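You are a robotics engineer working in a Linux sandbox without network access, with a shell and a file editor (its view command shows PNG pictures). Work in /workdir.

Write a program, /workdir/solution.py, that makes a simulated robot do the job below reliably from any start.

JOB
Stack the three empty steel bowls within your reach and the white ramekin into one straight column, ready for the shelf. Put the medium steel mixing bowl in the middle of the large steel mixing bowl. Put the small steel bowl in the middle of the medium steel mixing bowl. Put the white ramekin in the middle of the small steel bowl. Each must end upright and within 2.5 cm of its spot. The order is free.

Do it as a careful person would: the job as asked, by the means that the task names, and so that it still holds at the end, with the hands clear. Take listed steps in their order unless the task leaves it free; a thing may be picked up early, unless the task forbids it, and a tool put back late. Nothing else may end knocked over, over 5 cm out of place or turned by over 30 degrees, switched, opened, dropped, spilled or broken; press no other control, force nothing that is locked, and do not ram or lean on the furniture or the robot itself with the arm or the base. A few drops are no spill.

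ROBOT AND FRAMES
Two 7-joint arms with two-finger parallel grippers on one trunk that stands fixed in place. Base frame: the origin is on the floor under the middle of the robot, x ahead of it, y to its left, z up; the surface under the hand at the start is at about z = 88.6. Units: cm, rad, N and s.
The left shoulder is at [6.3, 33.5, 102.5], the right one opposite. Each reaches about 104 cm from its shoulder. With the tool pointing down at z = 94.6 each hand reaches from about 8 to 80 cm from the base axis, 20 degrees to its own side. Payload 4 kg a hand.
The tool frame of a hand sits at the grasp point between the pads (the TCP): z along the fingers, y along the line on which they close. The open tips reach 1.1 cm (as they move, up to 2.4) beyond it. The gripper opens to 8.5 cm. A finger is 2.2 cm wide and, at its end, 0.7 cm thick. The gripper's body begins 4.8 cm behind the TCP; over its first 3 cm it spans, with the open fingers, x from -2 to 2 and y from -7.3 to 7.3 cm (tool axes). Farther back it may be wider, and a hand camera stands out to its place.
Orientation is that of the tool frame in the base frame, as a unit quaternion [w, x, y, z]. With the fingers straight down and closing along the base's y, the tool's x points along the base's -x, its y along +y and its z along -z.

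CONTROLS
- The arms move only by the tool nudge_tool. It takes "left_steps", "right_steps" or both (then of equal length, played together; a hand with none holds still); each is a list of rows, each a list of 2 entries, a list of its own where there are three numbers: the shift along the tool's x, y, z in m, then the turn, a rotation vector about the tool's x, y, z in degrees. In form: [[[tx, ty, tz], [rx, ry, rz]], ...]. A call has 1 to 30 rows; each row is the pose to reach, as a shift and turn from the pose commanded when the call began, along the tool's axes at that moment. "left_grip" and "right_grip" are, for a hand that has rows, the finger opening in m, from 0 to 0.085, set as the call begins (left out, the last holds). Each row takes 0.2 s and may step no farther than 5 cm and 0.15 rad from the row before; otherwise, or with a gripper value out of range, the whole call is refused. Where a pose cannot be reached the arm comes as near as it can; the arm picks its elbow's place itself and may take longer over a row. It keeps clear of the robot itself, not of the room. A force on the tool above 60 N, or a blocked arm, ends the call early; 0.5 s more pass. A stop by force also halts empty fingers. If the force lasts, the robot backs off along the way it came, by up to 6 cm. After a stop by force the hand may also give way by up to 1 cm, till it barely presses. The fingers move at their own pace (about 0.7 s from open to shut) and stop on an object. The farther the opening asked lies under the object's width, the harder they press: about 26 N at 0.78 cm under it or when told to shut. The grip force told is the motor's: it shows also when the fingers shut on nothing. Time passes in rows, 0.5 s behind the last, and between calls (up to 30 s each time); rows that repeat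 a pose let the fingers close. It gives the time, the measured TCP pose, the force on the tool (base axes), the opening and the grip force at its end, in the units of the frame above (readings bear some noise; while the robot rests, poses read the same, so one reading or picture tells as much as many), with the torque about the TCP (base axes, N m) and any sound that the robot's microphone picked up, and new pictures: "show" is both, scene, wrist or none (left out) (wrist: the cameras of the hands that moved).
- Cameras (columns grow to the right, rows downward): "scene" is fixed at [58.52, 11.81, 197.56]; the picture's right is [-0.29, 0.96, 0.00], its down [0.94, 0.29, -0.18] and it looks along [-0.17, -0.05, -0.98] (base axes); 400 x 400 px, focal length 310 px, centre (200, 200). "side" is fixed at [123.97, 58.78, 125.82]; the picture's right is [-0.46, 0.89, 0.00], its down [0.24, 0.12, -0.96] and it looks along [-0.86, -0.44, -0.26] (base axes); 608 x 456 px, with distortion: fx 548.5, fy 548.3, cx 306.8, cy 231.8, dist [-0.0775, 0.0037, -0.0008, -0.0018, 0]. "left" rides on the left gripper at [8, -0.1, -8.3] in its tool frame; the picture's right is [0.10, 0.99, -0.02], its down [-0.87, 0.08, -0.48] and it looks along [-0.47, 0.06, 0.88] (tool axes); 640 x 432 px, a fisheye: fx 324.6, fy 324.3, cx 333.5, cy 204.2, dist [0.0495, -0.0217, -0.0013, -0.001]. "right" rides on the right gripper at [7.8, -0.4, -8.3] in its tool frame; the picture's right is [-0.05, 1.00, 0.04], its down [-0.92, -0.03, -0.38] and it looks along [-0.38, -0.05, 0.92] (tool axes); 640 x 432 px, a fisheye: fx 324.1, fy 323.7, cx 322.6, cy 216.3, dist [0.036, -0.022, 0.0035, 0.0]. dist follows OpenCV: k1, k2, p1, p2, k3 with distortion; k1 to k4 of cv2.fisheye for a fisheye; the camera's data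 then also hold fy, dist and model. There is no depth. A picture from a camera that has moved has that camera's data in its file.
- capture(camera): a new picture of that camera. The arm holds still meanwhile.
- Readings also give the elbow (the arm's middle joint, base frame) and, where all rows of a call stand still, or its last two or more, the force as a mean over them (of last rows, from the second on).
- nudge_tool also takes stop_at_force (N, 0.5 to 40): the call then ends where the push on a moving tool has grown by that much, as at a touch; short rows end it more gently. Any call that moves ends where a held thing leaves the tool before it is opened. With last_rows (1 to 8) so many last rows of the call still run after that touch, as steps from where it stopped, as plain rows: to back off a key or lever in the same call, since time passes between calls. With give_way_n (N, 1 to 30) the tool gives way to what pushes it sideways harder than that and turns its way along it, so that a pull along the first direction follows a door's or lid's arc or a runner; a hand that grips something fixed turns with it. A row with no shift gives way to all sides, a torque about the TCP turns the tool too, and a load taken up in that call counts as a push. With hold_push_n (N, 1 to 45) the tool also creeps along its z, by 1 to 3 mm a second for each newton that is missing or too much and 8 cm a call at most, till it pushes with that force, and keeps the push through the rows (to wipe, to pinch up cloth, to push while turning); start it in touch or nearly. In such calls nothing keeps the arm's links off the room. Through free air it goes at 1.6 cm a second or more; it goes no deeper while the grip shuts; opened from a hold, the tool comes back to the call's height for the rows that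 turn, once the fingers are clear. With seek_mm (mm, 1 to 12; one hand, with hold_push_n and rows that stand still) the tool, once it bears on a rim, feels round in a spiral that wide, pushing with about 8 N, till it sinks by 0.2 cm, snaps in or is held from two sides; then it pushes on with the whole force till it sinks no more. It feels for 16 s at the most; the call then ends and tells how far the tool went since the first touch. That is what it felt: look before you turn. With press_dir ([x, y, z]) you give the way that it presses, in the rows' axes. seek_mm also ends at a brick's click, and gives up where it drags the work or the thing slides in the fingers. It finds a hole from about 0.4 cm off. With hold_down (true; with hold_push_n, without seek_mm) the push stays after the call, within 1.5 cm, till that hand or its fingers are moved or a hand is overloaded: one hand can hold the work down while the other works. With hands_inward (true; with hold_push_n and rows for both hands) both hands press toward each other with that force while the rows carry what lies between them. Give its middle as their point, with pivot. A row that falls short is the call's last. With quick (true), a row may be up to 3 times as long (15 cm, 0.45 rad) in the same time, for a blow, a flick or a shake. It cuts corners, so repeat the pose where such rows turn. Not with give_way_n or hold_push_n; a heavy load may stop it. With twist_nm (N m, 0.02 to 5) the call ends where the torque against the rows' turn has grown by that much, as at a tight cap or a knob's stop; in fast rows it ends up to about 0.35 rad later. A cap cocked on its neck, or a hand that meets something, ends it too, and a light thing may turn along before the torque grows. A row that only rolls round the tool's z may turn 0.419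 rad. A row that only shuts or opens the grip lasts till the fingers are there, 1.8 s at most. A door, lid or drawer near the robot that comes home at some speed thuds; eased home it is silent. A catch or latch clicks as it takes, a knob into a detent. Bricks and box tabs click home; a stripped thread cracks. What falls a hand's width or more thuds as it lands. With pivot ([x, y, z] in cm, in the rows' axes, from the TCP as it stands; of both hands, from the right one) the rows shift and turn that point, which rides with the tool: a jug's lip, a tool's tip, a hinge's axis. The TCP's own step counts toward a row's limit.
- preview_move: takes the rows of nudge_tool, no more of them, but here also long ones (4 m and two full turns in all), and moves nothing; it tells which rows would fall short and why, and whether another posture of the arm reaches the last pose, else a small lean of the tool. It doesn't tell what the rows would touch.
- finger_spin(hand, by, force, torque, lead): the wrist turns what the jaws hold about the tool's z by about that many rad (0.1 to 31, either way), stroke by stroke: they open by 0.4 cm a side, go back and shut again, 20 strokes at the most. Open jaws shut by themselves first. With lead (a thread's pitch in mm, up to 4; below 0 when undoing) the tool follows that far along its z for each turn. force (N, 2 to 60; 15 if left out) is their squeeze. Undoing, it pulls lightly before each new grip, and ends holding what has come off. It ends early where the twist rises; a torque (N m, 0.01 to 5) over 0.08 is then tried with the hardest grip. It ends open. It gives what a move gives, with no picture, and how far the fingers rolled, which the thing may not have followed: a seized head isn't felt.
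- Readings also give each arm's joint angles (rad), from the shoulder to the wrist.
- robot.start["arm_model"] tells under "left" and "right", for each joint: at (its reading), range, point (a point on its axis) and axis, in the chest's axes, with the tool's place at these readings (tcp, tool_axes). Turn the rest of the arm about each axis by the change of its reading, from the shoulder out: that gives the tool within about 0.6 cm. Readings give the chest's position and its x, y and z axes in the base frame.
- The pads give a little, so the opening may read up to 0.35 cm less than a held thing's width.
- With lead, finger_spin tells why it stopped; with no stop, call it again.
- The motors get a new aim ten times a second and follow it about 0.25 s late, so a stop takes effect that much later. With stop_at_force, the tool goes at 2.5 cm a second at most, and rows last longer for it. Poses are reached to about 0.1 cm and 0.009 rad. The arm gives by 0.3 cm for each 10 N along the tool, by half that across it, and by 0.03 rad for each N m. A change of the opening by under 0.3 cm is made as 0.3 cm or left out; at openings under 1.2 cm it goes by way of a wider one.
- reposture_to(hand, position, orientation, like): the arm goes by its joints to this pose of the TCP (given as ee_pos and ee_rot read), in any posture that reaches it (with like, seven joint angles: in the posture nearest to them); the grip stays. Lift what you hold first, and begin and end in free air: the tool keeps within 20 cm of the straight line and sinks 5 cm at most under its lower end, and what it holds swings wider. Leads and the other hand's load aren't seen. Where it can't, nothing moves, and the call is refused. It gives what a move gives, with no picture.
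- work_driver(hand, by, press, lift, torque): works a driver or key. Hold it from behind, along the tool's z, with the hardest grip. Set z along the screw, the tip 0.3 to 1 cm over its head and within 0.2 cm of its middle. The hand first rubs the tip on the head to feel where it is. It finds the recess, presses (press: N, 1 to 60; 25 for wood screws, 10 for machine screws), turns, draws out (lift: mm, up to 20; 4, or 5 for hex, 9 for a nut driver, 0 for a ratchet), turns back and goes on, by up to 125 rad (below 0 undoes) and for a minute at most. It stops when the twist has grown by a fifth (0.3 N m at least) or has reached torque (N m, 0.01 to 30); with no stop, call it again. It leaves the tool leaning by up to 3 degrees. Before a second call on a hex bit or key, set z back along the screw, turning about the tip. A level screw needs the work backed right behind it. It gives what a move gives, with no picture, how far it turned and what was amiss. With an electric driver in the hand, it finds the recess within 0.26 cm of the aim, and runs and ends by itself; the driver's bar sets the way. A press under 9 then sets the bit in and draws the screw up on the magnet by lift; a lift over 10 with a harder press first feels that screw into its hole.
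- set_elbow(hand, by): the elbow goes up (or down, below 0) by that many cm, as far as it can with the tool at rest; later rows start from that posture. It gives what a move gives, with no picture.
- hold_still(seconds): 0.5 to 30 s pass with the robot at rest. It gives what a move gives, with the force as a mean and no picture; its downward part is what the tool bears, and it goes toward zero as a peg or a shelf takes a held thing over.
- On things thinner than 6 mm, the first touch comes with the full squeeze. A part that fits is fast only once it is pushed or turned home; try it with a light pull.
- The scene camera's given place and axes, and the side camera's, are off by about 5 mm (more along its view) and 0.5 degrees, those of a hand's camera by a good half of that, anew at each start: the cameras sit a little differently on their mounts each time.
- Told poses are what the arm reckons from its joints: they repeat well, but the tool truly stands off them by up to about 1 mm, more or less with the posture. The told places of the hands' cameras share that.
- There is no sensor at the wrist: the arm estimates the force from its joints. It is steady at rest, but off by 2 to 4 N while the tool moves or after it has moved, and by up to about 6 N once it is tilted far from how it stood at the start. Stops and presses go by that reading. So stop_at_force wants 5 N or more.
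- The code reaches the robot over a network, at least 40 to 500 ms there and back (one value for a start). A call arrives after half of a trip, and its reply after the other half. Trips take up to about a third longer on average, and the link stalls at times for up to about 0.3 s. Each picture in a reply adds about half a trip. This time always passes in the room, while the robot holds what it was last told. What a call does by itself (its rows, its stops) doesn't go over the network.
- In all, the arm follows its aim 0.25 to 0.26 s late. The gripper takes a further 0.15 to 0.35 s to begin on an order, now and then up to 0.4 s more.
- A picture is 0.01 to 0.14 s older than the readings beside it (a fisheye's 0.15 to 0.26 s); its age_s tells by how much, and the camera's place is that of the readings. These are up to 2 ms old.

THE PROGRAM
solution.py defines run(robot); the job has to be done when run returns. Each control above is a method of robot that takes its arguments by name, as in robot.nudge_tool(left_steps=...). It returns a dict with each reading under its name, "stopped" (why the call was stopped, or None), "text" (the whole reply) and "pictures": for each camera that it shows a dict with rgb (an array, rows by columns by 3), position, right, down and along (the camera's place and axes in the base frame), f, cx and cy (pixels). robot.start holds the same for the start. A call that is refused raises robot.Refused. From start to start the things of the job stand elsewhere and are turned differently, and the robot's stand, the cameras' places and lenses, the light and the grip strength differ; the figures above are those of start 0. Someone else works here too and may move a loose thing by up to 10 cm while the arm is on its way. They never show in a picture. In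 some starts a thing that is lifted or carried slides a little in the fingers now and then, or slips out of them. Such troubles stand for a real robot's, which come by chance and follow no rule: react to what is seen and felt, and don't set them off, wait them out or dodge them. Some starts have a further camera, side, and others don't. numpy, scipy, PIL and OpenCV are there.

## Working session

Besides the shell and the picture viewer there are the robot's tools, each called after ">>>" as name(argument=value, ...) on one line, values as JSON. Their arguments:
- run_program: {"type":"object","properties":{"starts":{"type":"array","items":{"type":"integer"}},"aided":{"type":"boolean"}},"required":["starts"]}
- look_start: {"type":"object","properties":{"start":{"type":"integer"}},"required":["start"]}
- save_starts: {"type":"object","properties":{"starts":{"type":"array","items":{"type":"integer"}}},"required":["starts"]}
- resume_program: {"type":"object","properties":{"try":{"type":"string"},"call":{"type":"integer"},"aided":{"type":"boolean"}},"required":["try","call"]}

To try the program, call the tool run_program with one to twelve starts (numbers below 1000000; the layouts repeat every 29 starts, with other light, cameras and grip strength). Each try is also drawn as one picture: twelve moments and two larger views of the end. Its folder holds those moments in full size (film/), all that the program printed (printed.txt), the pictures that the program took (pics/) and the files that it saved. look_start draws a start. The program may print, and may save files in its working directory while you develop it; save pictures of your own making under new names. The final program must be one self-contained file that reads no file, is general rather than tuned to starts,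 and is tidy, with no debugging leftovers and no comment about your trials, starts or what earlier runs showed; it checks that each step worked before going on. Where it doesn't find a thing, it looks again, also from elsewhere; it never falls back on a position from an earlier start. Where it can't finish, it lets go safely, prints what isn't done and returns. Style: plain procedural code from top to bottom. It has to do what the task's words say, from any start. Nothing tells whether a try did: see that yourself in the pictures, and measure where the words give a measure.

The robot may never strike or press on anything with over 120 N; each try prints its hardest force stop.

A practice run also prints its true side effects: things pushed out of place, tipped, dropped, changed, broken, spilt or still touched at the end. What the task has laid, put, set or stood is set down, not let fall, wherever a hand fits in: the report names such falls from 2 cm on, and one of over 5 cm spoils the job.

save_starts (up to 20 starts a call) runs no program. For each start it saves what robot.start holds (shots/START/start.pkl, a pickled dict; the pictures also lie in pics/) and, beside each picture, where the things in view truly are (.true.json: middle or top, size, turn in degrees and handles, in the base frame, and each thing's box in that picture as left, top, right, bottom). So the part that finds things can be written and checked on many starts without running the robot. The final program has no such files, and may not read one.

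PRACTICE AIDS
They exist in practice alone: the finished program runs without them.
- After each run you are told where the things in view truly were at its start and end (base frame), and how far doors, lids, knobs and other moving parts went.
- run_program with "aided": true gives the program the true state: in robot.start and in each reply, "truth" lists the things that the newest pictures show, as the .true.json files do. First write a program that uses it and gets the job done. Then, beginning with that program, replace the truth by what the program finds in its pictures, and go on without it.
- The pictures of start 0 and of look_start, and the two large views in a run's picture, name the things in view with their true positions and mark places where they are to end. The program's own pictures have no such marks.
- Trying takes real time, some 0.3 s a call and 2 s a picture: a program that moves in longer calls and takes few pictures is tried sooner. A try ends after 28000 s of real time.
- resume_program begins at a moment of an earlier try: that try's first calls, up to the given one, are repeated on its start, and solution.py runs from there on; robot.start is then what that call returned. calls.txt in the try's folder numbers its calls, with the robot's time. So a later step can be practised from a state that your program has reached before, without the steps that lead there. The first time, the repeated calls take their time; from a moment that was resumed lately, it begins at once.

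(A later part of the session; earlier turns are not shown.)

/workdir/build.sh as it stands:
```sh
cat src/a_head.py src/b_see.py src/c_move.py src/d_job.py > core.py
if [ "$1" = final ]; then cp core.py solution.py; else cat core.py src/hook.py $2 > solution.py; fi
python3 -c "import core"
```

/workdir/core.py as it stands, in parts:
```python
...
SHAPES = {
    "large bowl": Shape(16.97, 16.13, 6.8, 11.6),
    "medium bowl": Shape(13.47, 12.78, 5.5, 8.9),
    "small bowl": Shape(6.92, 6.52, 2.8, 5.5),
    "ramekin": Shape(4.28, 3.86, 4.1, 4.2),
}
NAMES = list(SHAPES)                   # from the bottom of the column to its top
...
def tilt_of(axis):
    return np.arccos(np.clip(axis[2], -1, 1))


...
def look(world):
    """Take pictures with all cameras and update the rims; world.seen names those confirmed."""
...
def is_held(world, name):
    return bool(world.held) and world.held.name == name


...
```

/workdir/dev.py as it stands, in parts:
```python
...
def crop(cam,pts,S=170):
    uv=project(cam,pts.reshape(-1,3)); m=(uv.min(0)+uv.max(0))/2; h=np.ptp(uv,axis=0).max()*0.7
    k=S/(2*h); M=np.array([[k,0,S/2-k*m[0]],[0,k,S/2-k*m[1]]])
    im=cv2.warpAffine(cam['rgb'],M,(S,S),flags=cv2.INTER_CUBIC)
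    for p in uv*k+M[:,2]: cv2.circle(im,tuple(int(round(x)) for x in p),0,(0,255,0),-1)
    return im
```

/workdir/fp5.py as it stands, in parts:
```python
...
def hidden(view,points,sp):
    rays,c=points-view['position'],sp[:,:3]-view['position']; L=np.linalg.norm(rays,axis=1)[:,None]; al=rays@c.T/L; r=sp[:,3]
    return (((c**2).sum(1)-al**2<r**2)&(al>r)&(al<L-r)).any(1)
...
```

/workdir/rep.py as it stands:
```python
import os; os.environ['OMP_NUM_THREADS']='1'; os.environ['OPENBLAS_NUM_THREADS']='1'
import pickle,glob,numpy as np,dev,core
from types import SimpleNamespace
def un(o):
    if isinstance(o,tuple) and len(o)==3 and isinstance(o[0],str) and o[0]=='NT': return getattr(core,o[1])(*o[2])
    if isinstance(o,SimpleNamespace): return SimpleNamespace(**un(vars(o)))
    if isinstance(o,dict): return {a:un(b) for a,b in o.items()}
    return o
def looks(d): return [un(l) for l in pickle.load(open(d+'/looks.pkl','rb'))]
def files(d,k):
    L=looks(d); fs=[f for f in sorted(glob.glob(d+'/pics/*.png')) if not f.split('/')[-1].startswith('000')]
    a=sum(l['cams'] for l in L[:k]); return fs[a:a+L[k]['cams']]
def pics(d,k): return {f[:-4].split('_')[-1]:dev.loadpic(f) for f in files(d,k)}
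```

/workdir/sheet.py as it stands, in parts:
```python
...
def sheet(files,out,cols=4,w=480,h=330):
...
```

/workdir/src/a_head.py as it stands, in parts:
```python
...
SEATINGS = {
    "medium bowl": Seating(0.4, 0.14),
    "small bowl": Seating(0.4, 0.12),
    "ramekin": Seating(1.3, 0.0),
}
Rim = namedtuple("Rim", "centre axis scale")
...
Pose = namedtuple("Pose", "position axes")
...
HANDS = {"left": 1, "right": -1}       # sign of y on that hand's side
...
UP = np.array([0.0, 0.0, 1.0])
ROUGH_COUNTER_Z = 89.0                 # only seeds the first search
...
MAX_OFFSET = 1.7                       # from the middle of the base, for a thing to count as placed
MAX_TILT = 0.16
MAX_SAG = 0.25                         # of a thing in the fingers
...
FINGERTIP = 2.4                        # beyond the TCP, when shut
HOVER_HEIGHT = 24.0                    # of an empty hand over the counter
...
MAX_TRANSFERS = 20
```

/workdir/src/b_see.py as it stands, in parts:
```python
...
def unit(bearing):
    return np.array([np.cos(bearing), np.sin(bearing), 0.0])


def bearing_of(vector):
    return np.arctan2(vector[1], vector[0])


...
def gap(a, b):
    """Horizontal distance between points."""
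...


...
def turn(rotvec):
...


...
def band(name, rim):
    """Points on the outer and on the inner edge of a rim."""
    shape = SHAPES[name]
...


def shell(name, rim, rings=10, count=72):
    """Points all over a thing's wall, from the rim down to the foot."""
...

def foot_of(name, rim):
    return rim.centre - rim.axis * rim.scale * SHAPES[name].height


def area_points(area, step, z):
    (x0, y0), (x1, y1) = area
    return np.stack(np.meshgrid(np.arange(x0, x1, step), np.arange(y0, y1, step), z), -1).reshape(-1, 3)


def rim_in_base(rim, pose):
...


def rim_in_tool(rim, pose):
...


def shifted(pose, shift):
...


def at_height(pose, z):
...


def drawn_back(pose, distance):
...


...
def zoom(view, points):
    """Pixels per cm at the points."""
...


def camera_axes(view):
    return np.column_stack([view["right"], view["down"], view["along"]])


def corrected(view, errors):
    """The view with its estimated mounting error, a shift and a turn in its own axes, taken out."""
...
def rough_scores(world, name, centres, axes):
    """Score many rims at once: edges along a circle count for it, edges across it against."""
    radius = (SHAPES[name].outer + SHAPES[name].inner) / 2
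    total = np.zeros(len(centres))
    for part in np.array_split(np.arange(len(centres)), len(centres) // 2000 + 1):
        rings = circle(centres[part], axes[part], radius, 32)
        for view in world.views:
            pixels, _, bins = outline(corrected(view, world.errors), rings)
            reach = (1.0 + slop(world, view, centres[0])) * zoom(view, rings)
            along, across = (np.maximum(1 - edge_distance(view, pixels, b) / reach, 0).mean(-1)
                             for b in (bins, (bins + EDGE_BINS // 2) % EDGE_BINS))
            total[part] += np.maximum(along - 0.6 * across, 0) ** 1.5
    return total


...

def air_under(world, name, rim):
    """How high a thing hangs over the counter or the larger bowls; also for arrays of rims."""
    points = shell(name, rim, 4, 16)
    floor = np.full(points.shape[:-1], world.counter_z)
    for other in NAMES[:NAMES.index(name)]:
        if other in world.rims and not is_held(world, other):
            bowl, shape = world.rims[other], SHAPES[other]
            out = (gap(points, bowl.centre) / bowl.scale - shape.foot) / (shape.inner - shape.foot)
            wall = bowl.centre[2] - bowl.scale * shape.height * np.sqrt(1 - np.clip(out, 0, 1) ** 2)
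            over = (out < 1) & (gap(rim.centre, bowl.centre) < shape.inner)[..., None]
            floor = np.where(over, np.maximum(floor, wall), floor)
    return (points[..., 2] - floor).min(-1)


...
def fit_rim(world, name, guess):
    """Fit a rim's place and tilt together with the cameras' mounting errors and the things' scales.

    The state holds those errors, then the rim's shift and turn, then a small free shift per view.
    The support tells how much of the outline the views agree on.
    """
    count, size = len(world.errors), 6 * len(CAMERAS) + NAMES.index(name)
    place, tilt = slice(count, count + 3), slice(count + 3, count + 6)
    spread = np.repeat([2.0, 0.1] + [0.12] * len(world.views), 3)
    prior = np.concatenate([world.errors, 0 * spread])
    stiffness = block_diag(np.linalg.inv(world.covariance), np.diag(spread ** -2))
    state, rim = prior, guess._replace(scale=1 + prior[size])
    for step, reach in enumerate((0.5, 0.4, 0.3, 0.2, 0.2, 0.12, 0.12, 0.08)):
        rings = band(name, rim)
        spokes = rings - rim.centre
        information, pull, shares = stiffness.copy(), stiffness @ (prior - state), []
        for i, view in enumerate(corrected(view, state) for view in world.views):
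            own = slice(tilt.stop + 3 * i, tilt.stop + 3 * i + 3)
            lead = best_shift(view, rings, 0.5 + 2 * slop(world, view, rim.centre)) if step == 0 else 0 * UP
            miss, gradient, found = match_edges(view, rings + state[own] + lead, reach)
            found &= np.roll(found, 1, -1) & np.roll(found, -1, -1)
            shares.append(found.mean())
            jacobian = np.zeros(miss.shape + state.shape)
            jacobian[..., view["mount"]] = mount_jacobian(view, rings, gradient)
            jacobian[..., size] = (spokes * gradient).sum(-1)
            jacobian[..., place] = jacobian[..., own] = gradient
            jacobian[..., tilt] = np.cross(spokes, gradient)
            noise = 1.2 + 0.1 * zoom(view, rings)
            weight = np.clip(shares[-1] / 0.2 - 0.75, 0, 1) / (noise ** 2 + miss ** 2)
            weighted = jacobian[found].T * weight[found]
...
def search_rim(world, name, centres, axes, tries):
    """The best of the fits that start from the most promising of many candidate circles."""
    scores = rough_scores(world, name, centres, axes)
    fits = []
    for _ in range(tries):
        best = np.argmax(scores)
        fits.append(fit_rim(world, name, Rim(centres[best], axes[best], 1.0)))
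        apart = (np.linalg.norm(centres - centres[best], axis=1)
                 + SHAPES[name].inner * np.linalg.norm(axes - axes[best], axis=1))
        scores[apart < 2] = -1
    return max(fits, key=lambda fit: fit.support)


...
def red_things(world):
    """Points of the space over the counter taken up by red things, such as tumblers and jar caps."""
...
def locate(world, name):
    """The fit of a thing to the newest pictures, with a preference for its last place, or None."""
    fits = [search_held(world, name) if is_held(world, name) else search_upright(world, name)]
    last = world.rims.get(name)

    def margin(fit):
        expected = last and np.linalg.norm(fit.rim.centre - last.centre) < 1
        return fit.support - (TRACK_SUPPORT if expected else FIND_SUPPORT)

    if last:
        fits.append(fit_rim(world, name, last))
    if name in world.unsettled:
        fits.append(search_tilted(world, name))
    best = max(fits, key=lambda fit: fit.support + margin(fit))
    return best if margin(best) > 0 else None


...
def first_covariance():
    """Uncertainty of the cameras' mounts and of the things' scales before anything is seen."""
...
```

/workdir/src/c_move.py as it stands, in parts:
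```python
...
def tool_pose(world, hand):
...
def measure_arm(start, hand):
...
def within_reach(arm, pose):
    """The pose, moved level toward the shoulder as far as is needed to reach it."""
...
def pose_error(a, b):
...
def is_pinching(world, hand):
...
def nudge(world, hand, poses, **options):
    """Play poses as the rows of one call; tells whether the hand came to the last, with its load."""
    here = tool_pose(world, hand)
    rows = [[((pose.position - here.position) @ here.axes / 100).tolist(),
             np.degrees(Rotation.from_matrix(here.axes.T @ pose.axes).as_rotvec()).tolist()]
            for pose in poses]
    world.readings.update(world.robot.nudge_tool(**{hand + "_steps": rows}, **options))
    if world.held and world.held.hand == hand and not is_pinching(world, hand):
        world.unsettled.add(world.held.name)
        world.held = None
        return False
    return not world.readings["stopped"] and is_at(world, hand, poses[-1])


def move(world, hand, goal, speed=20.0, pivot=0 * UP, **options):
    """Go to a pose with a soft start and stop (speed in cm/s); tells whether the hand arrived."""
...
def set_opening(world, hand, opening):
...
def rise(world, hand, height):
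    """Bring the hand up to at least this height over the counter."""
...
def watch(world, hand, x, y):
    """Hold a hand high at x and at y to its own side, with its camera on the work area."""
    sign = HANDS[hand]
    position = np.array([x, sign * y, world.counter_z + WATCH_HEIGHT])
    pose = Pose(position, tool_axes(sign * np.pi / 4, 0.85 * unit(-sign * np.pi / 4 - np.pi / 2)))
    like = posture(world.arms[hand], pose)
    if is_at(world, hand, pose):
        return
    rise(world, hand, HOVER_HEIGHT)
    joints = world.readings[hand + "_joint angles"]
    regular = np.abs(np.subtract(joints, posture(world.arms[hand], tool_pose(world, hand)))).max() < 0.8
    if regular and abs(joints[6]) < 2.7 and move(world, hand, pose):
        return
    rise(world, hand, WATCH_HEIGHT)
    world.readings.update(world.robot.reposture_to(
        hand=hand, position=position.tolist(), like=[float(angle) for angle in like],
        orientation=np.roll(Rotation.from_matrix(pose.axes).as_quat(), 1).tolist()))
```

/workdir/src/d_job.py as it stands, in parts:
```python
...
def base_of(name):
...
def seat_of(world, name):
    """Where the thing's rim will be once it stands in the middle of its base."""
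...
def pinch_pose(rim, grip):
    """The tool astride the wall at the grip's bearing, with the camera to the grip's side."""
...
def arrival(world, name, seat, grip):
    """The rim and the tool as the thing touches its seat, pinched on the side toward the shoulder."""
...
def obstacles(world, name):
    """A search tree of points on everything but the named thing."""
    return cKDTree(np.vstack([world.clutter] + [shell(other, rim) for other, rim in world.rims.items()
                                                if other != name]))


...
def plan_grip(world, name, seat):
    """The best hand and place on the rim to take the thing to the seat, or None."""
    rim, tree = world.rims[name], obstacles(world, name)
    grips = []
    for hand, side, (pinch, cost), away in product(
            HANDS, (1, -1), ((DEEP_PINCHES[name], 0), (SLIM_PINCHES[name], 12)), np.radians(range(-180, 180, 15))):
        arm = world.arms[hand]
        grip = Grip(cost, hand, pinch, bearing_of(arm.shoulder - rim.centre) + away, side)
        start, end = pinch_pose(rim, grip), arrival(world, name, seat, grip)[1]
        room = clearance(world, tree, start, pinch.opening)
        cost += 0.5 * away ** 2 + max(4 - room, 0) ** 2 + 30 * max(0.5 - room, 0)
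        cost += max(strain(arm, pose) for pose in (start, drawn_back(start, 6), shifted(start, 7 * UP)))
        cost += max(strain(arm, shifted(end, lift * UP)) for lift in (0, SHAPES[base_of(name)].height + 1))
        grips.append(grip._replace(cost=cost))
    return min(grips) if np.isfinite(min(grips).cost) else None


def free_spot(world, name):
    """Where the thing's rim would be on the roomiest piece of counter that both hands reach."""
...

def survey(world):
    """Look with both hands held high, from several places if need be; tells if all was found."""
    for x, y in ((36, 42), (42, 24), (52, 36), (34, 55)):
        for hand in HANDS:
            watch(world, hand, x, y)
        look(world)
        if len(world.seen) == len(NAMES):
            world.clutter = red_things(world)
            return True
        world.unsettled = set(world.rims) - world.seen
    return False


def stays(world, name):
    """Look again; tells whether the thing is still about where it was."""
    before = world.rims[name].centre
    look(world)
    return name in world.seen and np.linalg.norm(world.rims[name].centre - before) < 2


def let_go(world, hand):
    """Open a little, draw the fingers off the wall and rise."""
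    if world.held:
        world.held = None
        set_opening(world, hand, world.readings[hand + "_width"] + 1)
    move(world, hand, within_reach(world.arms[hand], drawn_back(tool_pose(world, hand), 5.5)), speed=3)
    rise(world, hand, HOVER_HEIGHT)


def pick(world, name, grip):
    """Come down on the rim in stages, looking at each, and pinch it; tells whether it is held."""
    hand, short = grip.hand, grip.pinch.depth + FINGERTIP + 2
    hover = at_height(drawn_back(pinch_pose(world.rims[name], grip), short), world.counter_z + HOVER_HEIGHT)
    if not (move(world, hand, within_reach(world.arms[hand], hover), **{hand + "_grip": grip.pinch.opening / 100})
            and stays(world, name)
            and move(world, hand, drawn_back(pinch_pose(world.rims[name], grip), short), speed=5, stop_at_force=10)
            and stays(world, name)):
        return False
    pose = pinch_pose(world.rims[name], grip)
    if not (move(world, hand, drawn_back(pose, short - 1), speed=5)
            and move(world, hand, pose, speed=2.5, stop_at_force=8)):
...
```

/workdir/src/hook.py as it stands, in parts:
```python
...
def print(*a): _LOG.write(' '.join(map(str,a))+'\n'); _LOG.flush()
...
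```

```bash
cd /workdir && cat > replay.py <<'E'
import rep,core,sys,glob,pickle,numpy as np,dev,copy
from types import SimpleNamespace
from multiprocessing import Pool
def job(a):
    d,cams=a; L=rep.looks(d); w=None; out=[]
    for k,l in enumerate(L):
        pre=copy.deepcopy(l['pre']); P=rep.pics(d,k)
        if w is None: w=SimpleNamespace(**pre)
        else:
            w.readings=pre['readings']; w.unsettled=pre['unsettled']
            if not(w.held and pre['held']): w.held=pre['held']
            for n,r in pre['rims'].items():
                if not np.allclose(r.centre,L[k-1]['rims'][n].centre): w.rims[n]=r
        w.robot=SimpleNamespace(start={'pictures':[c for c in cams if c in P]},capture=lambda camera:{'pictures':P})
        core.look(w)
        for n in core.NAMES:
            t=l['truth'].get(dev.N[n])
            if t and n in w.rims:
                r=w.rims[n]; out.append(dict(d=d,k=k,n=n,seen=n in w.seen,held=core.is_held(w,n),e=r.centre-r.axis*core.SHAPES[n].height/2-t['centre'],t=np.degrees(core.tilt_of(r.axis))-t['tilt']))
            elif t: out.append(dict(d=d,k=k,n=n,seen=False,held=False,e=np.zeros(3),t=0))
    return out
if __name__=='__main__':
    cams=['scene','left','right']+(['side'] if sys.argv[1]=='4' else [])
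    with Pool(2) as p: R=sum(p.map(job,[(d,cams) for d in sys.argv[2:]],1),[])
    for n in core.NAMES:
        r=[x for x in R if x['n']==n]; s=[x for x in r if x['seen']]; E=np.array([x['e'] for x in s]); q=lambda a:np.percentile(np.abs(a),[50,95,100]).round(2)
        print(n[:3],len(r),'unseen',len(r)-len(s),'held unseen',sum(x['held'] and not x['seen'] for x in r),'xy',q(np.hypot(E[:,0],E[:,1])),'z',q(E[:,2]),'tilt',q([x['t'] for x in s]))
    B=[x for x in R if x['seen'] and (np.linalg.norm(x['e'])>1.3 or abs(x['t'])>6)]; print(len(B),'bad')
    for x in B[:25]: print('  ',x['d'][5:],x['k'],x['n'],x['held'],x['e'].round(1),round(x['t']))
E
cp core.py core_v2.py
python3 - <<'E'
def edit(f,*pairs):
    s=open(f).read()
    for a,b in pairs:
        if isinstance(a,tuple): a=s[s.index(a[0]):s.index(a[1])]
        assert s.count(a)==1,a
        s=s.replace(a,b)
    open(f,'w').write(s)
import inspect
open('ed.py','w').write('''def edit(f,*pairs):
    s=open(f).read()
    for a,b in pairs:
        if isinstance(a,tuple): a=s[s.index(a[0]):s.index(a[1]) if a[1] else None]
        assert s.count(a)==1,a
        s=s.replace(a,b)
    open(f,'w').write(s)
''')
E
time python3 replay.py 3 runs/007_* runs/008_*
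```

```text
lar 236 unseen 19 held unseen 0 xy [0.17 0.49 0.67] z [0.18 0.53 0.75] tilt [0.44 1.06 1.69]
med 265 unseen 12 held unseen 3 xy [0.18 0.58 0.87] z [0.23 0.57 1.1 ] tilt [0.63 1.97 3.47]
sma 265 unseen 14 held unseen 0 xy [0.22 0.54 0.75] z [0.24 0.6  1.11] tilt [1.57 4.24 5.72]
ram 265 unseen 5 held unseen 0 xy [0.24 0.49 0.95] z [0.2  0.62 1.  ] tilt [ 2.16  5.47 15.05]
9 bad
   008_start0 6 ramekin False [0.  0.1 0.1] 8
   008_start0 8 ramekin False [ 0.2  0.6 -0. ] 9
   008_start11 15 small bowl False [-0.4  0.6  1.1] 4
   008_start13 10 ramekin False [ 0.1 -0.4 -0.4] 7
   008_start14 19 ramekin True [-0.7  0.6 -0.5] 15
   008_start18 13 ramekin False [0.  0.  0.2] 6
   008_start18 14 ramekin False [0.1 0.  0.2] 6
   008_start18 15 ramekin False [-0.  -0.1  0.2] 7
   008_start19 16 ramekin True [-0.5  0.7 -0.5] 15
real	4m40.586s
user	8m53.253s
sys	0m1.579s
```

```bash
cd /workdir && time python3 replay.py 4 runs/007_* runs/008_*
```

```text
lar 236 unseen 0 held unseen 0 xy [0.18 0.48 1.07] z [0.16 0.56 0.87] tilt [0.27 0.62 1.12]
med 265 unseen 1 held unseen 1 xy [0.18 0.49 0.71] z [0.18 0.54 1.34] tilt [0.5  2.34 3.39]
sma 265 unseen 6 held unseen 0 xy [0.23 0.56 0.78] z [0.18 0.54 1.92] tilt [1.05 3.53 7.62]
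ram 265 unseen 1 held unseen 0 xy [0.2  0.52 0.95] z [0.16 0.47 0.7 ] tilt [1.98 3.58 6.16]
8 bad
   008_start13 18 small bowl False [0.2 0.6 0.5] 8
   008_start15 7 medium bowl False [-0.1  0.4  1.3] 1
   008_start15 8 medium bowl False [0.  0.4 1.3] 1
   008_start15 9 medium bowl False [-0.   0.4  1.3] 1
   008_start16 0 ramekin False [ 0.2 -0.4  0.1] 6
   008_start17 17 small bowl False [-0.2  0.3  1.9] 2
   008_start18 17 small bowl False [0.1 0.6 0.6] 6
   008_start18 19 small bowl False [-0.5  0.6  0.9] 7
real	5m59.212s
user	11m25.452s
sys	0m1.619s
```

```bash
cd /workdir && python3 - <<'E'
from ed import edit
edit('src/b_see.py',
('''def air_under''','''def is_hidden(world, name, view, points):
    """Which of a thing's points lie behind the wall of another thing."""
    walls = np.vstack([np.empty((0, 3))] + other_walls(world, name)) - view["position"]
    rays = points - view["position"]
    lengths = np.linalg.norm(rays, axis=-1, keepdims=True)
    along = rays @ walls.T / lengths
    return (((walls ** 2).sum(1) - along ** 2 < 0.8 ** 2) & (along > 0) & (along < lengths - 1)).any(-1)


def air_under'''),
('''def foot_of''','''def other_walls(world, name):
    return [shell(other, rim) for other, rim in world.rims.items() if other != name]


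def foot_of'''),
('''    for step, reach in enumerate((0.5,''','''    hidden = [is_hidden(world, name, corrected(view, state), band(name, rim).mean(0)) for view in world.views]
    for step, reach in enumerate((0.5,'''),
('np.roll(found, -1, -1)\n','np.roll(found, -1, -1) & ~hidden[i]\n'),
('[2.0, 0.1]','[2.0, 0.06]'),
('''        expected = last and np.linalg.norm(fit.rim.centre - last.centre) < 1
''','''        expected = last and rims_apart(name, fit.rim, last) < 1.3
'''),
('''        apart = (np.linalg.norm(centres - centres[best], axis=1)
                 + SHAPES[name].inner * np.linalg.norm(axes - axes[best], axis=1))
        scores[apart < 2] = -1
''','''        scores[rims_apart(name, Rim(centres, axes, 1.0), guess) < 2] = -1
'''),
('''        fits.append(fit_rim(world, name, Rim(centres[best], axes[best], 1.0)))
''','''        guess = Rim(centres[best], axes[best], 1.0)
        fits.append(fit_rim(world, name, guess))
'''),
('''def area_points''','''def rims_apart(name, a, b):
    """About the farthest that a point moves from one pose of a rim to another."""
    return (np.linalg.norm(a.centre - b.centre, axis=-1)
            + SHAPES[name].inner * np.linalg.norm(a.axis - b.axis, axis=-1))


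def area_points'''),
('''        fits.append(fit_rim(world, name, last))
''','''        level = tilt_of(last.axis) < 0.1 and not is_held(world, name)
        fits.append(fit_rim(world, name, last._replace(axis=UP) if level else last))
'''))
edit('src/d_job.py',
('''[shell(other, rim) for other, rim in world.rims.items()
                                                if other != name]))''','other_walls(world, name)))'))
E
sh build.sh; (python3 replay.py 4 runs/007_* runs/008_* >o1; python3 replay.py 3 runs/007_* runs/008_* >o2); cat o1 o2
```

```text
Still running in the background as job /tmp/bash_jobs.1000/5995a654ef45 (pid 2688).
```

```bash
cd /workdir && cat o1 o2 /tmp/bash_jobs.1000/5995a654ef45/stderr
```

```text
lar 236 unseen 1 held unseen 0 xy [0.18 0.51 1.35] z [0.14 0.53 0.86] tilt [0.27 0.6  0.81]
med 265 unseen 5 held unseen 1 xy [0.15 0.48 0.7 ] z [0.16 0.59 1.13] tilt [0.41 1.71 3.06]
sma 265 unseen 11 held unseen 0 xy [0.23 0.52 0.79] z [0.17 0.47 0.82] tilt [0.83 2.12 3.29]
ram 265 unseen 1 held unseen 0 xy [0.19 0.57 0.95] z [0.19 0.51 0.67] tilt [ 1.5   3.35 15.38]
2 bad
   008_start13 2 large bowl False [ 1.2  0.7 -0.1] 1
   008_start19 16 ramekin True [-0.5  0.7 -0.6] 15
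lar 236 unseen 19 held unseen 0 xy [0.18 0.54 0.86] z [0.22 0.59 0.82] tilt [0.41 1.02 1.75]
med 265 unseen 23 held unseen 2 xy [0.17 0.42 0.77] z [0.2  0.54 0.66] tilt [0.5  1.51 2.42]
sma 265 unseen 25 held unseen 0 xy [ 0.21  0.54 18.62] z [0.24 0.63 4.13] tilt [ 1.06  3.17 74.8 ]
ram 265 unseen 6 held unseen 0 xy [0.22 0.44 0.76] z [0.21 0.67 1.02] tilt [1.65 4.46 6.04]
2 bad
   008_start0 10 small bowl False [-18.3   3.2   4.1] 75
   008_start18 15 ramekin False [-0.1  0.1  0. ] 6
```

```bash
cd /workdir && cat > one.py <<'E'
import rep,core,sys,numpy as np,dev,sheet
from core import *
from types import SimpleNamespace
ims=[]
for a in sys.argv[1:]:
    d,k,n=a.split(':'); d='runs/'+d; k=int(k); n=[x for x in NAMES if x[0]==n][0]
    l=rep.looks(d)[k]; w=SimpleNamespace(**l['pre']); P=rep.pics(d,k)
    w.robot=SimpleNamespace(start={'pictures':P},capture=lambda camera:{'pictures':P})
    F=[]
    def ff(w,m,g):
        f=fit_rim(w,m,g)
        if m==n: F.append(f)
        return f
    core.fit_rim=ff; core.look(w); F.sort(key=lambda f:-f.support); t=l['truth'].get(dev.N[n]); print(a,t and (t['centre'],t['tilt'])); shown=[]
    for f in F[:8]:
        print('  %.2f'%f.support,(f.rim.centre-f.rim.axis*SHAPES[n].height/2).round(1),round(np.degrees(tilt_of(f.rim.axis))),'air %.1f'%air_under(w,n,f.rim))
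    for f in F:
        if len(shown)<2 and all(rims_apart(n,f.rim,s)>1 for s in shown):
            shown.append(f.rim)
            for v in w.views: ims.append(dev.crop(corrected(v,f.errors),band(n,f.rim),220))
            while len(ims)%4: ims.append(ims[0]*0)
sheet.sheet(ims,'pics/a.png',8,220,220)
E
python3 one.py 008_start0:10:s 008_start19:16:r 008_start13:2:l 008_start16:6:m 008_start15:13:s
```

```text
008_start0:10:s ([49.6, 33.1, 91.4], 0)
  0.68 [49.5 33.2 91.4] 1 air -0.0
  0.67 [31.1 36.3 94.8] 75 air 0.4
  0.66 [49.5 33.2 91.4] 1 air -0.0
  0.64 [49.5 33.1 91.3] 0 air -0.0
  0.64 [49.7 33.2 91.5] 2 air 0.1
  0.63 [49.5 33.2 91.5] 1 air 0.1
  0.62 [49.7 33.3 91.4] 1 air -0.0
  0.60 [31.2 38.8 95.7] 74 air 1.4
008_start19:16:r ([41.7, -30.9, 105.8], 1)
  0.49 [ 41.5 -30.6 106.1] 1 air 13.1
  0.48 [ 41.1 -30.1 105.2] 16 air 11.5
  0.47 [ 41.7 -30.6 106. ] 3 air 13.0
  0.46 [ 41.7 -30.9 106.2] 5 air 13.1
  0.29 [ 42.3 -31.2 106.6] 16 air 13.0
  0.28 [ 41.3 -31.2 106.6] 17 air 13.0
008_start13:2:l ([46.5, -28.7, 94.4], 0)
  0.42 [ 46.8 -28.7  93.9] 1 air -0.1
  0.39 [ 47.7 -28.1  94.3] 0 air 0.3
  0.36 [ 46.7 -28.7  93.9] 1 air -0.1
  0.33 [ 46.7 -29.1  93.9] 1 air -0.1
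  0.30 [ 46.3 -28.2  94.1] 1 air 0.1
  0.06 [79. 12. 94.] 0 air 0.1
  0.03 [75. 13. 94.] 0 air 0.1
008_start16:6:m ([76.0, 18.6, 107.2], 2)
  0.29 [ 75.8  18.1 106.9] 2 air 14.7
  0.28 [ 75.9  18.2 106.7] 2 air 14.7
  0.24 [ 76.4  18.5 106.5] 2 air 14.4
  0.22 [ 76.9  18.6 106.6] 4 air 14.4
  0.12 [ 76.4  18.5 106.9] 7 air 14.3
  0.10 [ 76.7  20.  108.9] 41 air 13.1
008_start15:13:s ([42.7, -27.4, 93.4], 0)
  0.23 [48.8 41.6 94.1] 4 air 1.2
  0.21 [49.2 41.2 92.9] 1 air 0.1
  0.21 [ 43.  -26.9  95.1] 2 air 1.9
  0.20 [ 42.6 -27.   93.3] 2 air 0.1
  0.19 [ 42.7 -26.9  94.1] 2 air 0.9
  0.10 [ 42.2 -27.7  92.5] 1 air -0.7
  0.08 [ 42.  -25.5  94.6] 0 air 1.5
```

View /workdir/pics/a.png

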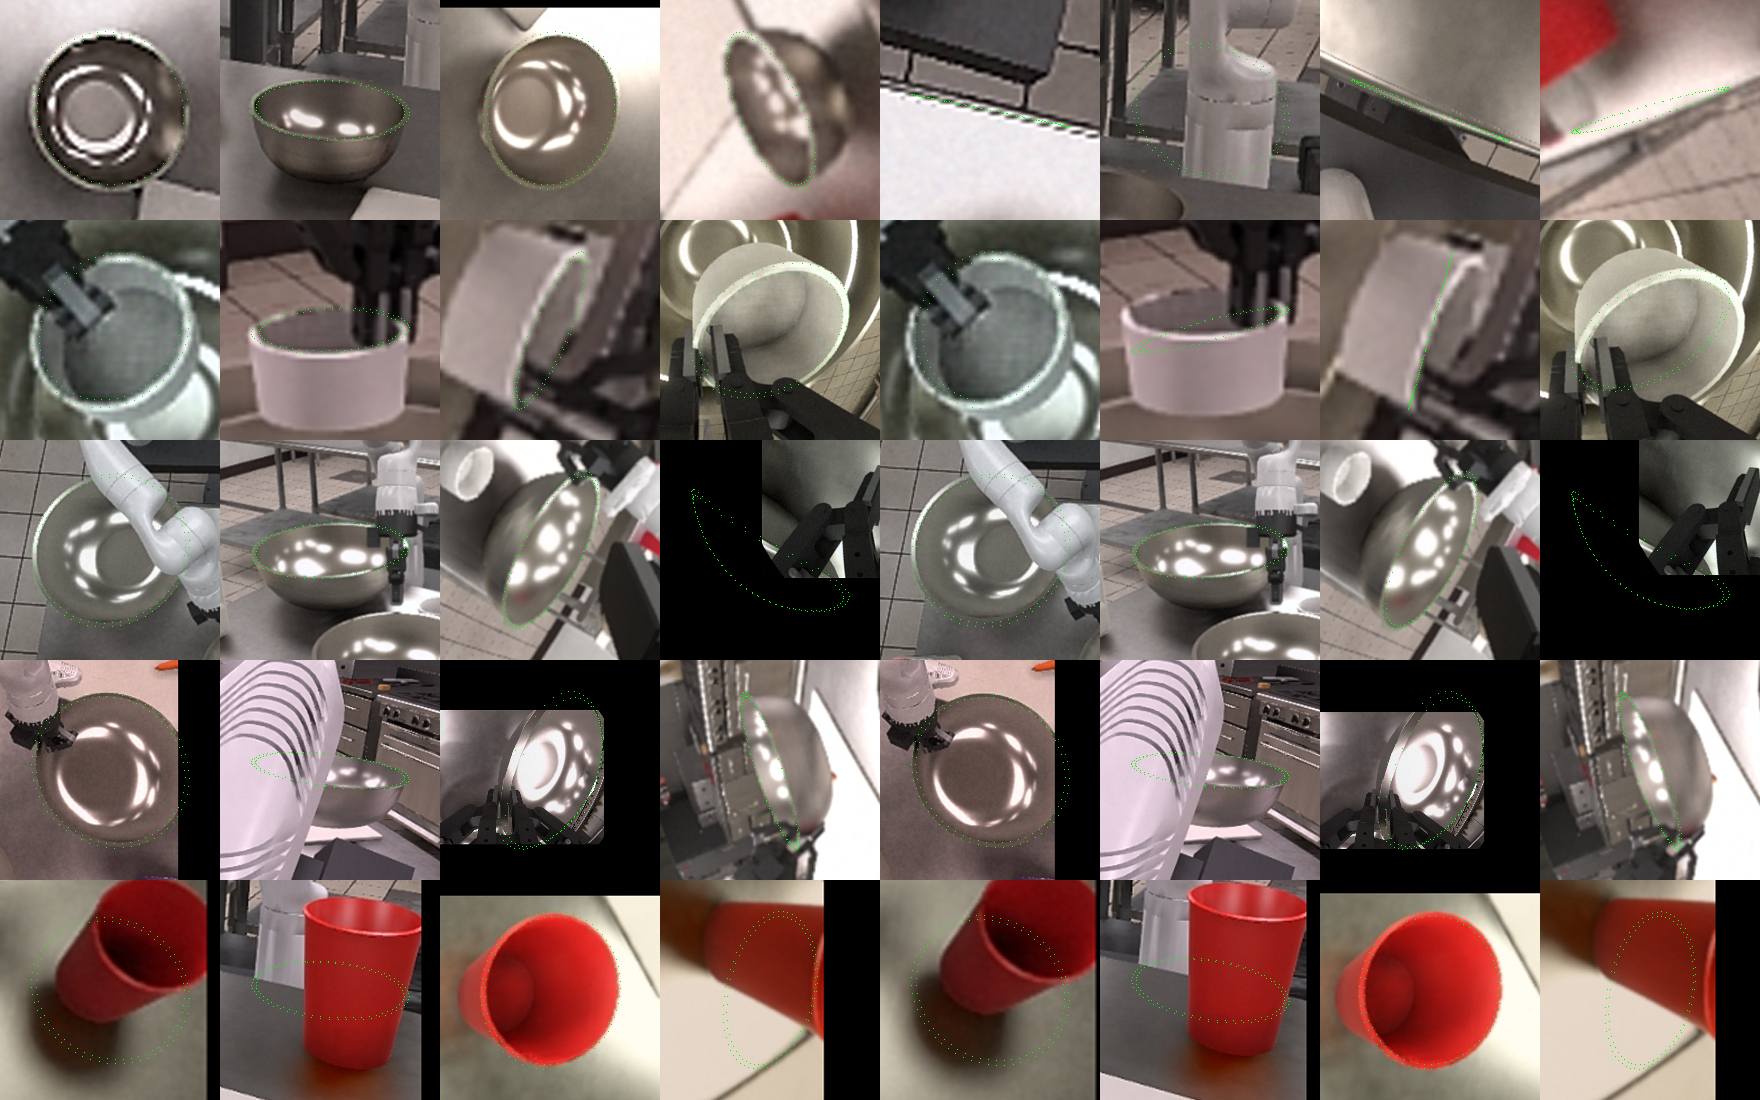

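```bash
cd /workdir && python3 - <<'E'
from ed import edit
edit('src/b_see.py',
('''def camera_axes''','''def facing(view, centre, axis):
    """1 where the view looks well into a rim, falling to 0 where it sees it edge-on."""
    return np.clip(4 * ((view["position"] - centre) * axis).sum(-1) * zoom(view, centre) / view["f"], 0, 1)


def camera_axes'''),
('total[part] += np.maximum(along - 0.6 * across, 0) ** 1.5','total[part] += facing(view, centres[part], axes[part]) * np.maximum(along - 0.6 * across, 0) ** 1.5'),
('shares.append(found.mean())','shares.append(facing(view, rim.centre, rim.axis) * found.mean() / (1 - 0.7 * hidden[i].mean()))'),
)
E
sh build.sh; (python3 replay.py 4 runs/007_* runs/008_* >o1; python3 replay.py 3 runs/007_* runs/008_* >o2); cat o1 o2
```

```text
Still running in the background as job /tmp/bash_jobs.1000/88d40cec92b2 (pid 2806).
```

```bash
cd /workdir && cat o1 o2 /tmp/bash_jobs.1000/88d40cec92b2/stderr
```

```text
lar 236 unseen 0 held unseen 0 xy [0.17 0.48 1.04] z [0.15 0.53 0.8 ] tilt [0.26 0.62 0.83]
med 265 unseen 3 held unseen 1 xy [0.14 0.48 0.98] z [0.15 0.47 0.95] tilt [0.41 1.33 2.27]
sma 265 unseen 4 held unseen 0 xy [0.23 0.51 0.87] z [0.16 0.44 0.86] tilt [0.85 2.31 4.61]
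ram 265 unseen 1 held unseen 0 xy [0.19 0.55 0.95] z [0.2  0.5  0.71] tilt [1.47 3.25 5.19]
0 bad
lar 236 unseen 12 held unseen 0 xy [0.18 0.56 0.83] z [0.21 0.55 0.97] tilt [0.41 1.05 1.8 ]
med 265 unseen 15 held unseen 1 xy [0.17 0.42 1.37] z [0.2  0.58 0.75] tilt [0.5  1.52 2.69]
sma 265 unseen 18 held unseen 0 xy [0.23 0.56 0.75] z [0.24 0.64 0.97] tilt [0.98 3.13 3.81]
ram 265 unseen 5 held unseen 0 xy [0.21 0.47 0.76] z [0.21 0.64 0.95] tilt [1.49 4.41 5.49]
1 bad
   008_start18 12 medium bowl False [-0.7 -1.2 -0.5] 1
```

```bash
cd /workdir && grep -rhi "out of reach" runs/*/printed.txt runs/*/log.txt | cut -c1-500 | head -3; cp src/d_job.py /tmp/d_old.py; python3 - <<'E'
from ed import edit
edit('src/d_job.py',
('''        grips.append(grip._replace(cost=cost))''','''        cost += 4 * sum(max(1 - pose_error(start, failed)[1], 0) for failed in world.failures[name])
        grips.append(grip._replace(cost=cost))'''),
(('def survey',None),'''def survey(world):
    """Look with both hands held high, from several places if need be; tells if all was found."""
    found = set()
    for x, y in ((36, 42), (42, 24), (52, 36), (34, 55)):
        for hand in HANDS:
            watch(world, hand, x, y)
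        look(world)
        world.seen = found = found | world.seen
        world.unsettled = set(world.rims) - found
        if len(found) == len(NAMES):
            world.clutter = red_things(world)
            return True
    return False


def stays(world, name):
    """Look again; tells whether the thing is still about where it was."""
    before = world.rims[name].centre
    look(world)
    return name in world.seen and np.linalg.norm(world.rims[name].centre - before) < 2


def pick(world, name, grip):
    """Come down on the rim in stages, looking at each, and pinch it; tells whether it is held."""
    hand, short = grip.hand, grip.pinch.depth + FINGERTIP + 2
    hover = at_height(drawn_back(pinch_pose(world.rims[name], grip), short), world.counter_z + HOVER_HEIGHT)
    if not (move(world, hand, within_reach(world.arms[hand], hover), **{hand + "_grip": grip.pinch.opening / 100})
            and stays(world, name)
            and move(world, hand, drawn_back(pinch_pose(world.rims[name], grip), short), speed=5, stop_at_force=10)
            and stays(world, name)):
        return False
    pose = pinch_pose(world.rims[name], grip)
    if not (move(world, hand, drawn_back(pose, short - 1), speed=5)
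            and move(world, hand, pose, speed=2.5, stop_at_force=8)):
        return False
    set_opening(world, hand, 0)
    if not is_pinching(world, hand):
        set_opening(world, hand, grip.pinch.opening)
        return False
    rim = rim_in_tool(world.rims[name], pose)
    world.held = SimpleNamespace(name=name, hand=hand, rim=rim, first_rim=rim)
    return True


def hold_is_sound(held):
    """Tells whether the held thing has neither sagged nor slid far toward the fingertips."""
    edges = [band(held.name, rim)[1] for rim in (held.first_rim, held.rim)]
    first, now = (FINGERTIP - edge[np.argmin(np.linalg.norm(edge, axis=1)), 2] for edge in edges)
    return now > 0.55 * first and held.rim.axis @ held.first_rim.axis > np.cos(MAX_SAG)


def with_bottom_at(held, pose, z):
    """The pose, raised or lowered so that the held thing's lowest point is at z."""
    return shifted(pose, (z - bottom_of(held.name, rim_in_base(held.rim, pose))) * UP)


def seating_pose(world, grip, spot):
    """The tool pose that sets the thing, as it now sits in the fingers, in its base or on a spot."""
    held = world.held
    rim, pose = arrival(world, held.name, spot or seat_of(world, held.name), grip)
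    twist = np.cross(pose.axes @ held.rim.axis, rim.axis)
    axes = turn(twist * MAX_SAG / max(np.linalg.norm(twist), MAX_SAG)) @ pose.axes
    pose = Pose(foot_of(held.name, rim) - axes @ foot_of(held.name, held.rim), axes)
    return with_bottom_at(held, pose, bottom_of(held.name, rim))


def carry(world, pose, speed, **options):
    """Move the held thing with its middle on a straight line; tells whether it arrived in the hand."""
    return bool(world.held) and move(world, world.held.hand, pose, speed, world.held.rim.centre, **options)


def carry_above(world, pose, z, speed):
    """Bring the held thing above the pose, with its lowest point at z."""
    held = world.held
    return bool(held) and carry(world, within_reach(world.arms[held.hand], with_bottom_at(held, pose, z)), speed)


def carrying_height(world, name, seat):
    """The z at which the thing's bottom clears the large bowl and the clutter on its way."""
    way = np.linspace(world.rims[name].centre, seat.centre, 30)
    near = gap(world.clutter[:, None], way).min(1) < SHAPES[name].outer + 1
    return 3 + world.clutter[near, 2].max(initial=world.rims[NAMES[0]].centre[2])


def lift(world, name, z):
    """Ease the held thing out from under any overhanging rim, then raise its bottom to z."""
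    rim, pose = world.rims[name], tool_pose(world, world.held.hand)
    for other, bowl in world.rims.items():
        overlap = SHAPES[name].outer + SHAPES[other].outer + 0.5 - gap(rim.centre, bowl.centre)
        if overlap > 0 and bowl.centre[2] > rim.centre[2] + 1 and not lies_in(world, name, other):
            pose = shifted(pose, overlap * unit(bearing_of(rim.centre - bowl.centre)) + UP)
            carry(world, pose, 3)
    return carry_above(world, pose, z, 8)


def touch_down(world, pose):
    """Lower the held thing slowly through the pose; tells whether it came to rest near it."""
    if carry(world, shifted(pose, 1.2 * UP), 2.5, stop_at_force=8):
        carry(world, shifted(pose, -2.5 * UP), 0.8, stop_at_force=5)
    return (bool(world.held and world.readings["stopped"])
            and tool_pose(world, world.held.hand).position[2] < pose.position[2] + 2.2)


def place(world, grip, spot, z):
    """Carry the held thing over and lower it in stages, looking at each; tells whether it rests."""
    name = world.held.name
    if not carry_above(world, seating_pose(world, grip, spot), z, 14):
        return False
    look(world)
    pose = seating_pose(world, grip, spot)
    if not (carry(world, shifted(pose, (SHAPES[base_of(name)].height + 1) * UP), 5, stop_at_force=9)
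            and carry(world, shifted(pose, 2.5 * UP), 5, stop_at_force=9)):
        return False
    look(world)
    final = seating_pose(world, grip, spot)
    return gap(final.position, pose.position) < 2.5 and touch_down(world, final)


def deliver(world, name, grip, spot):
    """Set the held thing down in its base, or on the spot if given; tells whether it rests there.

    It goes back to where it stood if it sits badly in the fingers or cannot be placed.
    """
    start, floor = tool_pose(world, grip.hand), bottom_of(name, world.rims[name])
    z = carrying_height(world, name, spot or seat_of(world, name))
    if lift(world, name, z):
        look(world)
        worth_trying = hold_is_sound(world.held) or len(world.failures[name]) >= 3
        for _ in range(3 if worth_trying else 0):
            if place(world, grip, spot, z):
                return True
            if not carry_above(world, tool_pose(world, grip.hand), z, 8):
                break
    carry_above(world, start, z, 10)
    for _ in range(3):
        if not world.held or touch_down(world, with_bottom_at(world.held, start, floor)):
            break
    return False


def let_go(world, hand):
    """Open a little, draw the fingers off the wall and rise."""
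    if world.held:
        world.held = None
        set_opening(world, hand, world.readings[hand + "_width"] + 1)
    move(world, hand, within_reach(world.arms[hand], drawn_back(tool_pose(world, hand), 5.5)), speed=3)
    rise(world, hand, HOVER_HEIGHT)


def transfer(world, name, spot=None):
    """Try once to move a thing to its base or to a spot; tells whether a hand reaches both ends."""
    source, seat = world.rims[name], spot or seat_of(world, name)
    grip = plan_grip(world, name, seat)
    if not grip:
        return False
    idle = next(hand for hand in HANDS if hand != grip.hand)
    watch(world, idle, 36, max([42] + [HANDS[idle] * rim.centre[1] + 30 for rim in (source, seat)]))
    world.set_down.discard(name)
    if pick(world, name, grip) and deliver(world, name, grip, spot):
        world.set_down.add(name)
        world.rims[name] = spot or seat_of(world, name)
    else:
        world.failures[name].append(pinch_pose(source, grip))
    let_go(world, grip.hand)
    if not world.unsettled:
        look(world)
    return True


def lies_in(world, name, other):
    return gap(world.rims[name].centre, world.rims[other].centre) < SHAPES[other].inner


def is_placed(world, name):
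    """Tells whether the thing is seen to stand upright in the middle of its base."""
    if not {name, base_of(name)} <= world.seen:
        return False
    rim, seat = world.rims[name], seat_of(world, name)
    return (gap(foot_of(name, rim), seat.centre) < MAX_OFFSET and tilt_of(rim.axis) < MAX_TILT
            and abs(rim.centre[2] - seat.centre[2]) < 2.5)


def next_thing(world):
    """The lowest thing still to do, or None; one that fell into place is seated again by hand."""
    for name in SEATINGS:
        if not is_placed(world, name) or (name not in world.set_down and len(world.failures[name]) < 5):
            return name
    return None


def build_column(world):
    """Work from the bottom up, clearing away whatever lies in a bowl before its turn."""
    for _ in range(MAX_TRANSFERS):
        name = next_thing(world)
        if world.unsettled or len(world.seen) < len(NAMES) or not name or name in world.set_down:
            if not survey(world) or not next_thing(world):
                return
            name = next_thing(world)
        in_the_way = [other for other in NAMES[NAMES.index(name) + 1:]
                      if lies_in(world, other, name) or lies_in(world, other, base_of(name))]
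        if in_the_way:
            name = max(in_the_way + [name], key=lambda each: foot_of(each, world.rims[each])[2] + NAMES.index(each))
        elif transfer(world, name):
            continue
        if not transfer(world, name, free_spot(world, name)):
            break
    survey(world)


def run(robot):
    world = SimpleNamespace(
        robot=robot, readings=dict(robot.start), arms={hand: measure_arm(robot.start, hand) for hand in HANDS},
        errors=np.zeros(len(first_covariance())), covariance=first_covariance(), random=np.random.default_rng(0),
        counter_z=ROUGH_COUNTER_Z, clutter=np.empty((0, 3)), views=[], rims={}, held=None,
        seen=set(), unsettled=set(), set_down=set(), failures={name: [] for name in NAMES})
    build_column(world)
    for name in SEATINGS:
        if not is_placed(world, name):
            print(f"Not done: the {name} is not seen to stand in the middle of the {base_of(name)}.")
'''))
edit('src/b_see.py',('def rims_apart','''def bottom_of(name, rim):
    return shell(name, rim)[:, 2].min()


def rims_apart'''))
edit('src/c_move.py',(('    world.readings.update(world.robot.reposture_to',None),'''    try:
        world.readings.update(world.robot.reposture_to(
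            hand=hand, position=position.tolist(), like=[float(angle) for angle in like],
            orientation=np.roll(Rotation.from_matrix(pose.axes).as_quat(), 1).tolist()))
    except world.robot.Refused:
        move(world, hand, pose)
'''))
E
cat > src/drop.py <<'E'

# development only: open the fingers part way through a carry, to practise the recovery
_place0=place; _D={}
def place(w,grip,spot,z):
    if not _D:
        rs=np.random.default_rng(int(abs(w.robot.start['left_ee_pos'][0])*100)+SEED); _D.update(name=DROP[rs.integers(len(DROP))],dist=rs.uniform(*DIST))
    if w.held.name==_D['name']:
        _D['name']=None; p=seating_pose(w,grip,spot); a=w.rims[w.held.name].centre; b=seat_of(w,w.held.name).centre
        p=shifted(p,min(_D['dist'],gap(a,b))*unit(bearing_of(a-b))); print('DROP',w.held.name,round(_D['dist'],1))
        if carry_above(w,p,z,14):
            h=w.held; w.held=None; set_opening(w,h.hand,3.5); w.unsettled.add(h.name); w.rims[h.name]=rim_in_base(h.rim,tool_pose(w,h.hand))
        return False
    return _place0(w,grip,spot,z)
SEED=0; DROP=NAMES[1:]; DIST=(0,24)
E
python3 - <<'E'
from ed import edit
edit('/workdir/src/c_move.py',('''        world.unsettled.add(world.held.name)
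''','''        world.rims[world.held.name] = rim_in_base(world.held.rim, tool_pose(world, hand))
        world.unsettled.add(world.held.name)
'''))
E
sh build.sh dev src/drop.py
```

```text
left hand out of reach, approached as far as the arm can: row 2 (row 2: joint 6, 7 at its end (1 is at the shoulder); short by 0.6 cm and 0.017 rad)
left hand out of reach, approached as far as the arm can: row 3 (row 3: joint 6, 7 at its end (1 is at the shoulder); short by 0.5 cm and 0.0 rad)
left hand out of reach, approached as far as the arm can: row 2 (row 2: joint 6, 7 at its end (1 is at the shoulder); short by 0.5 cm and 0.017 rad)
```

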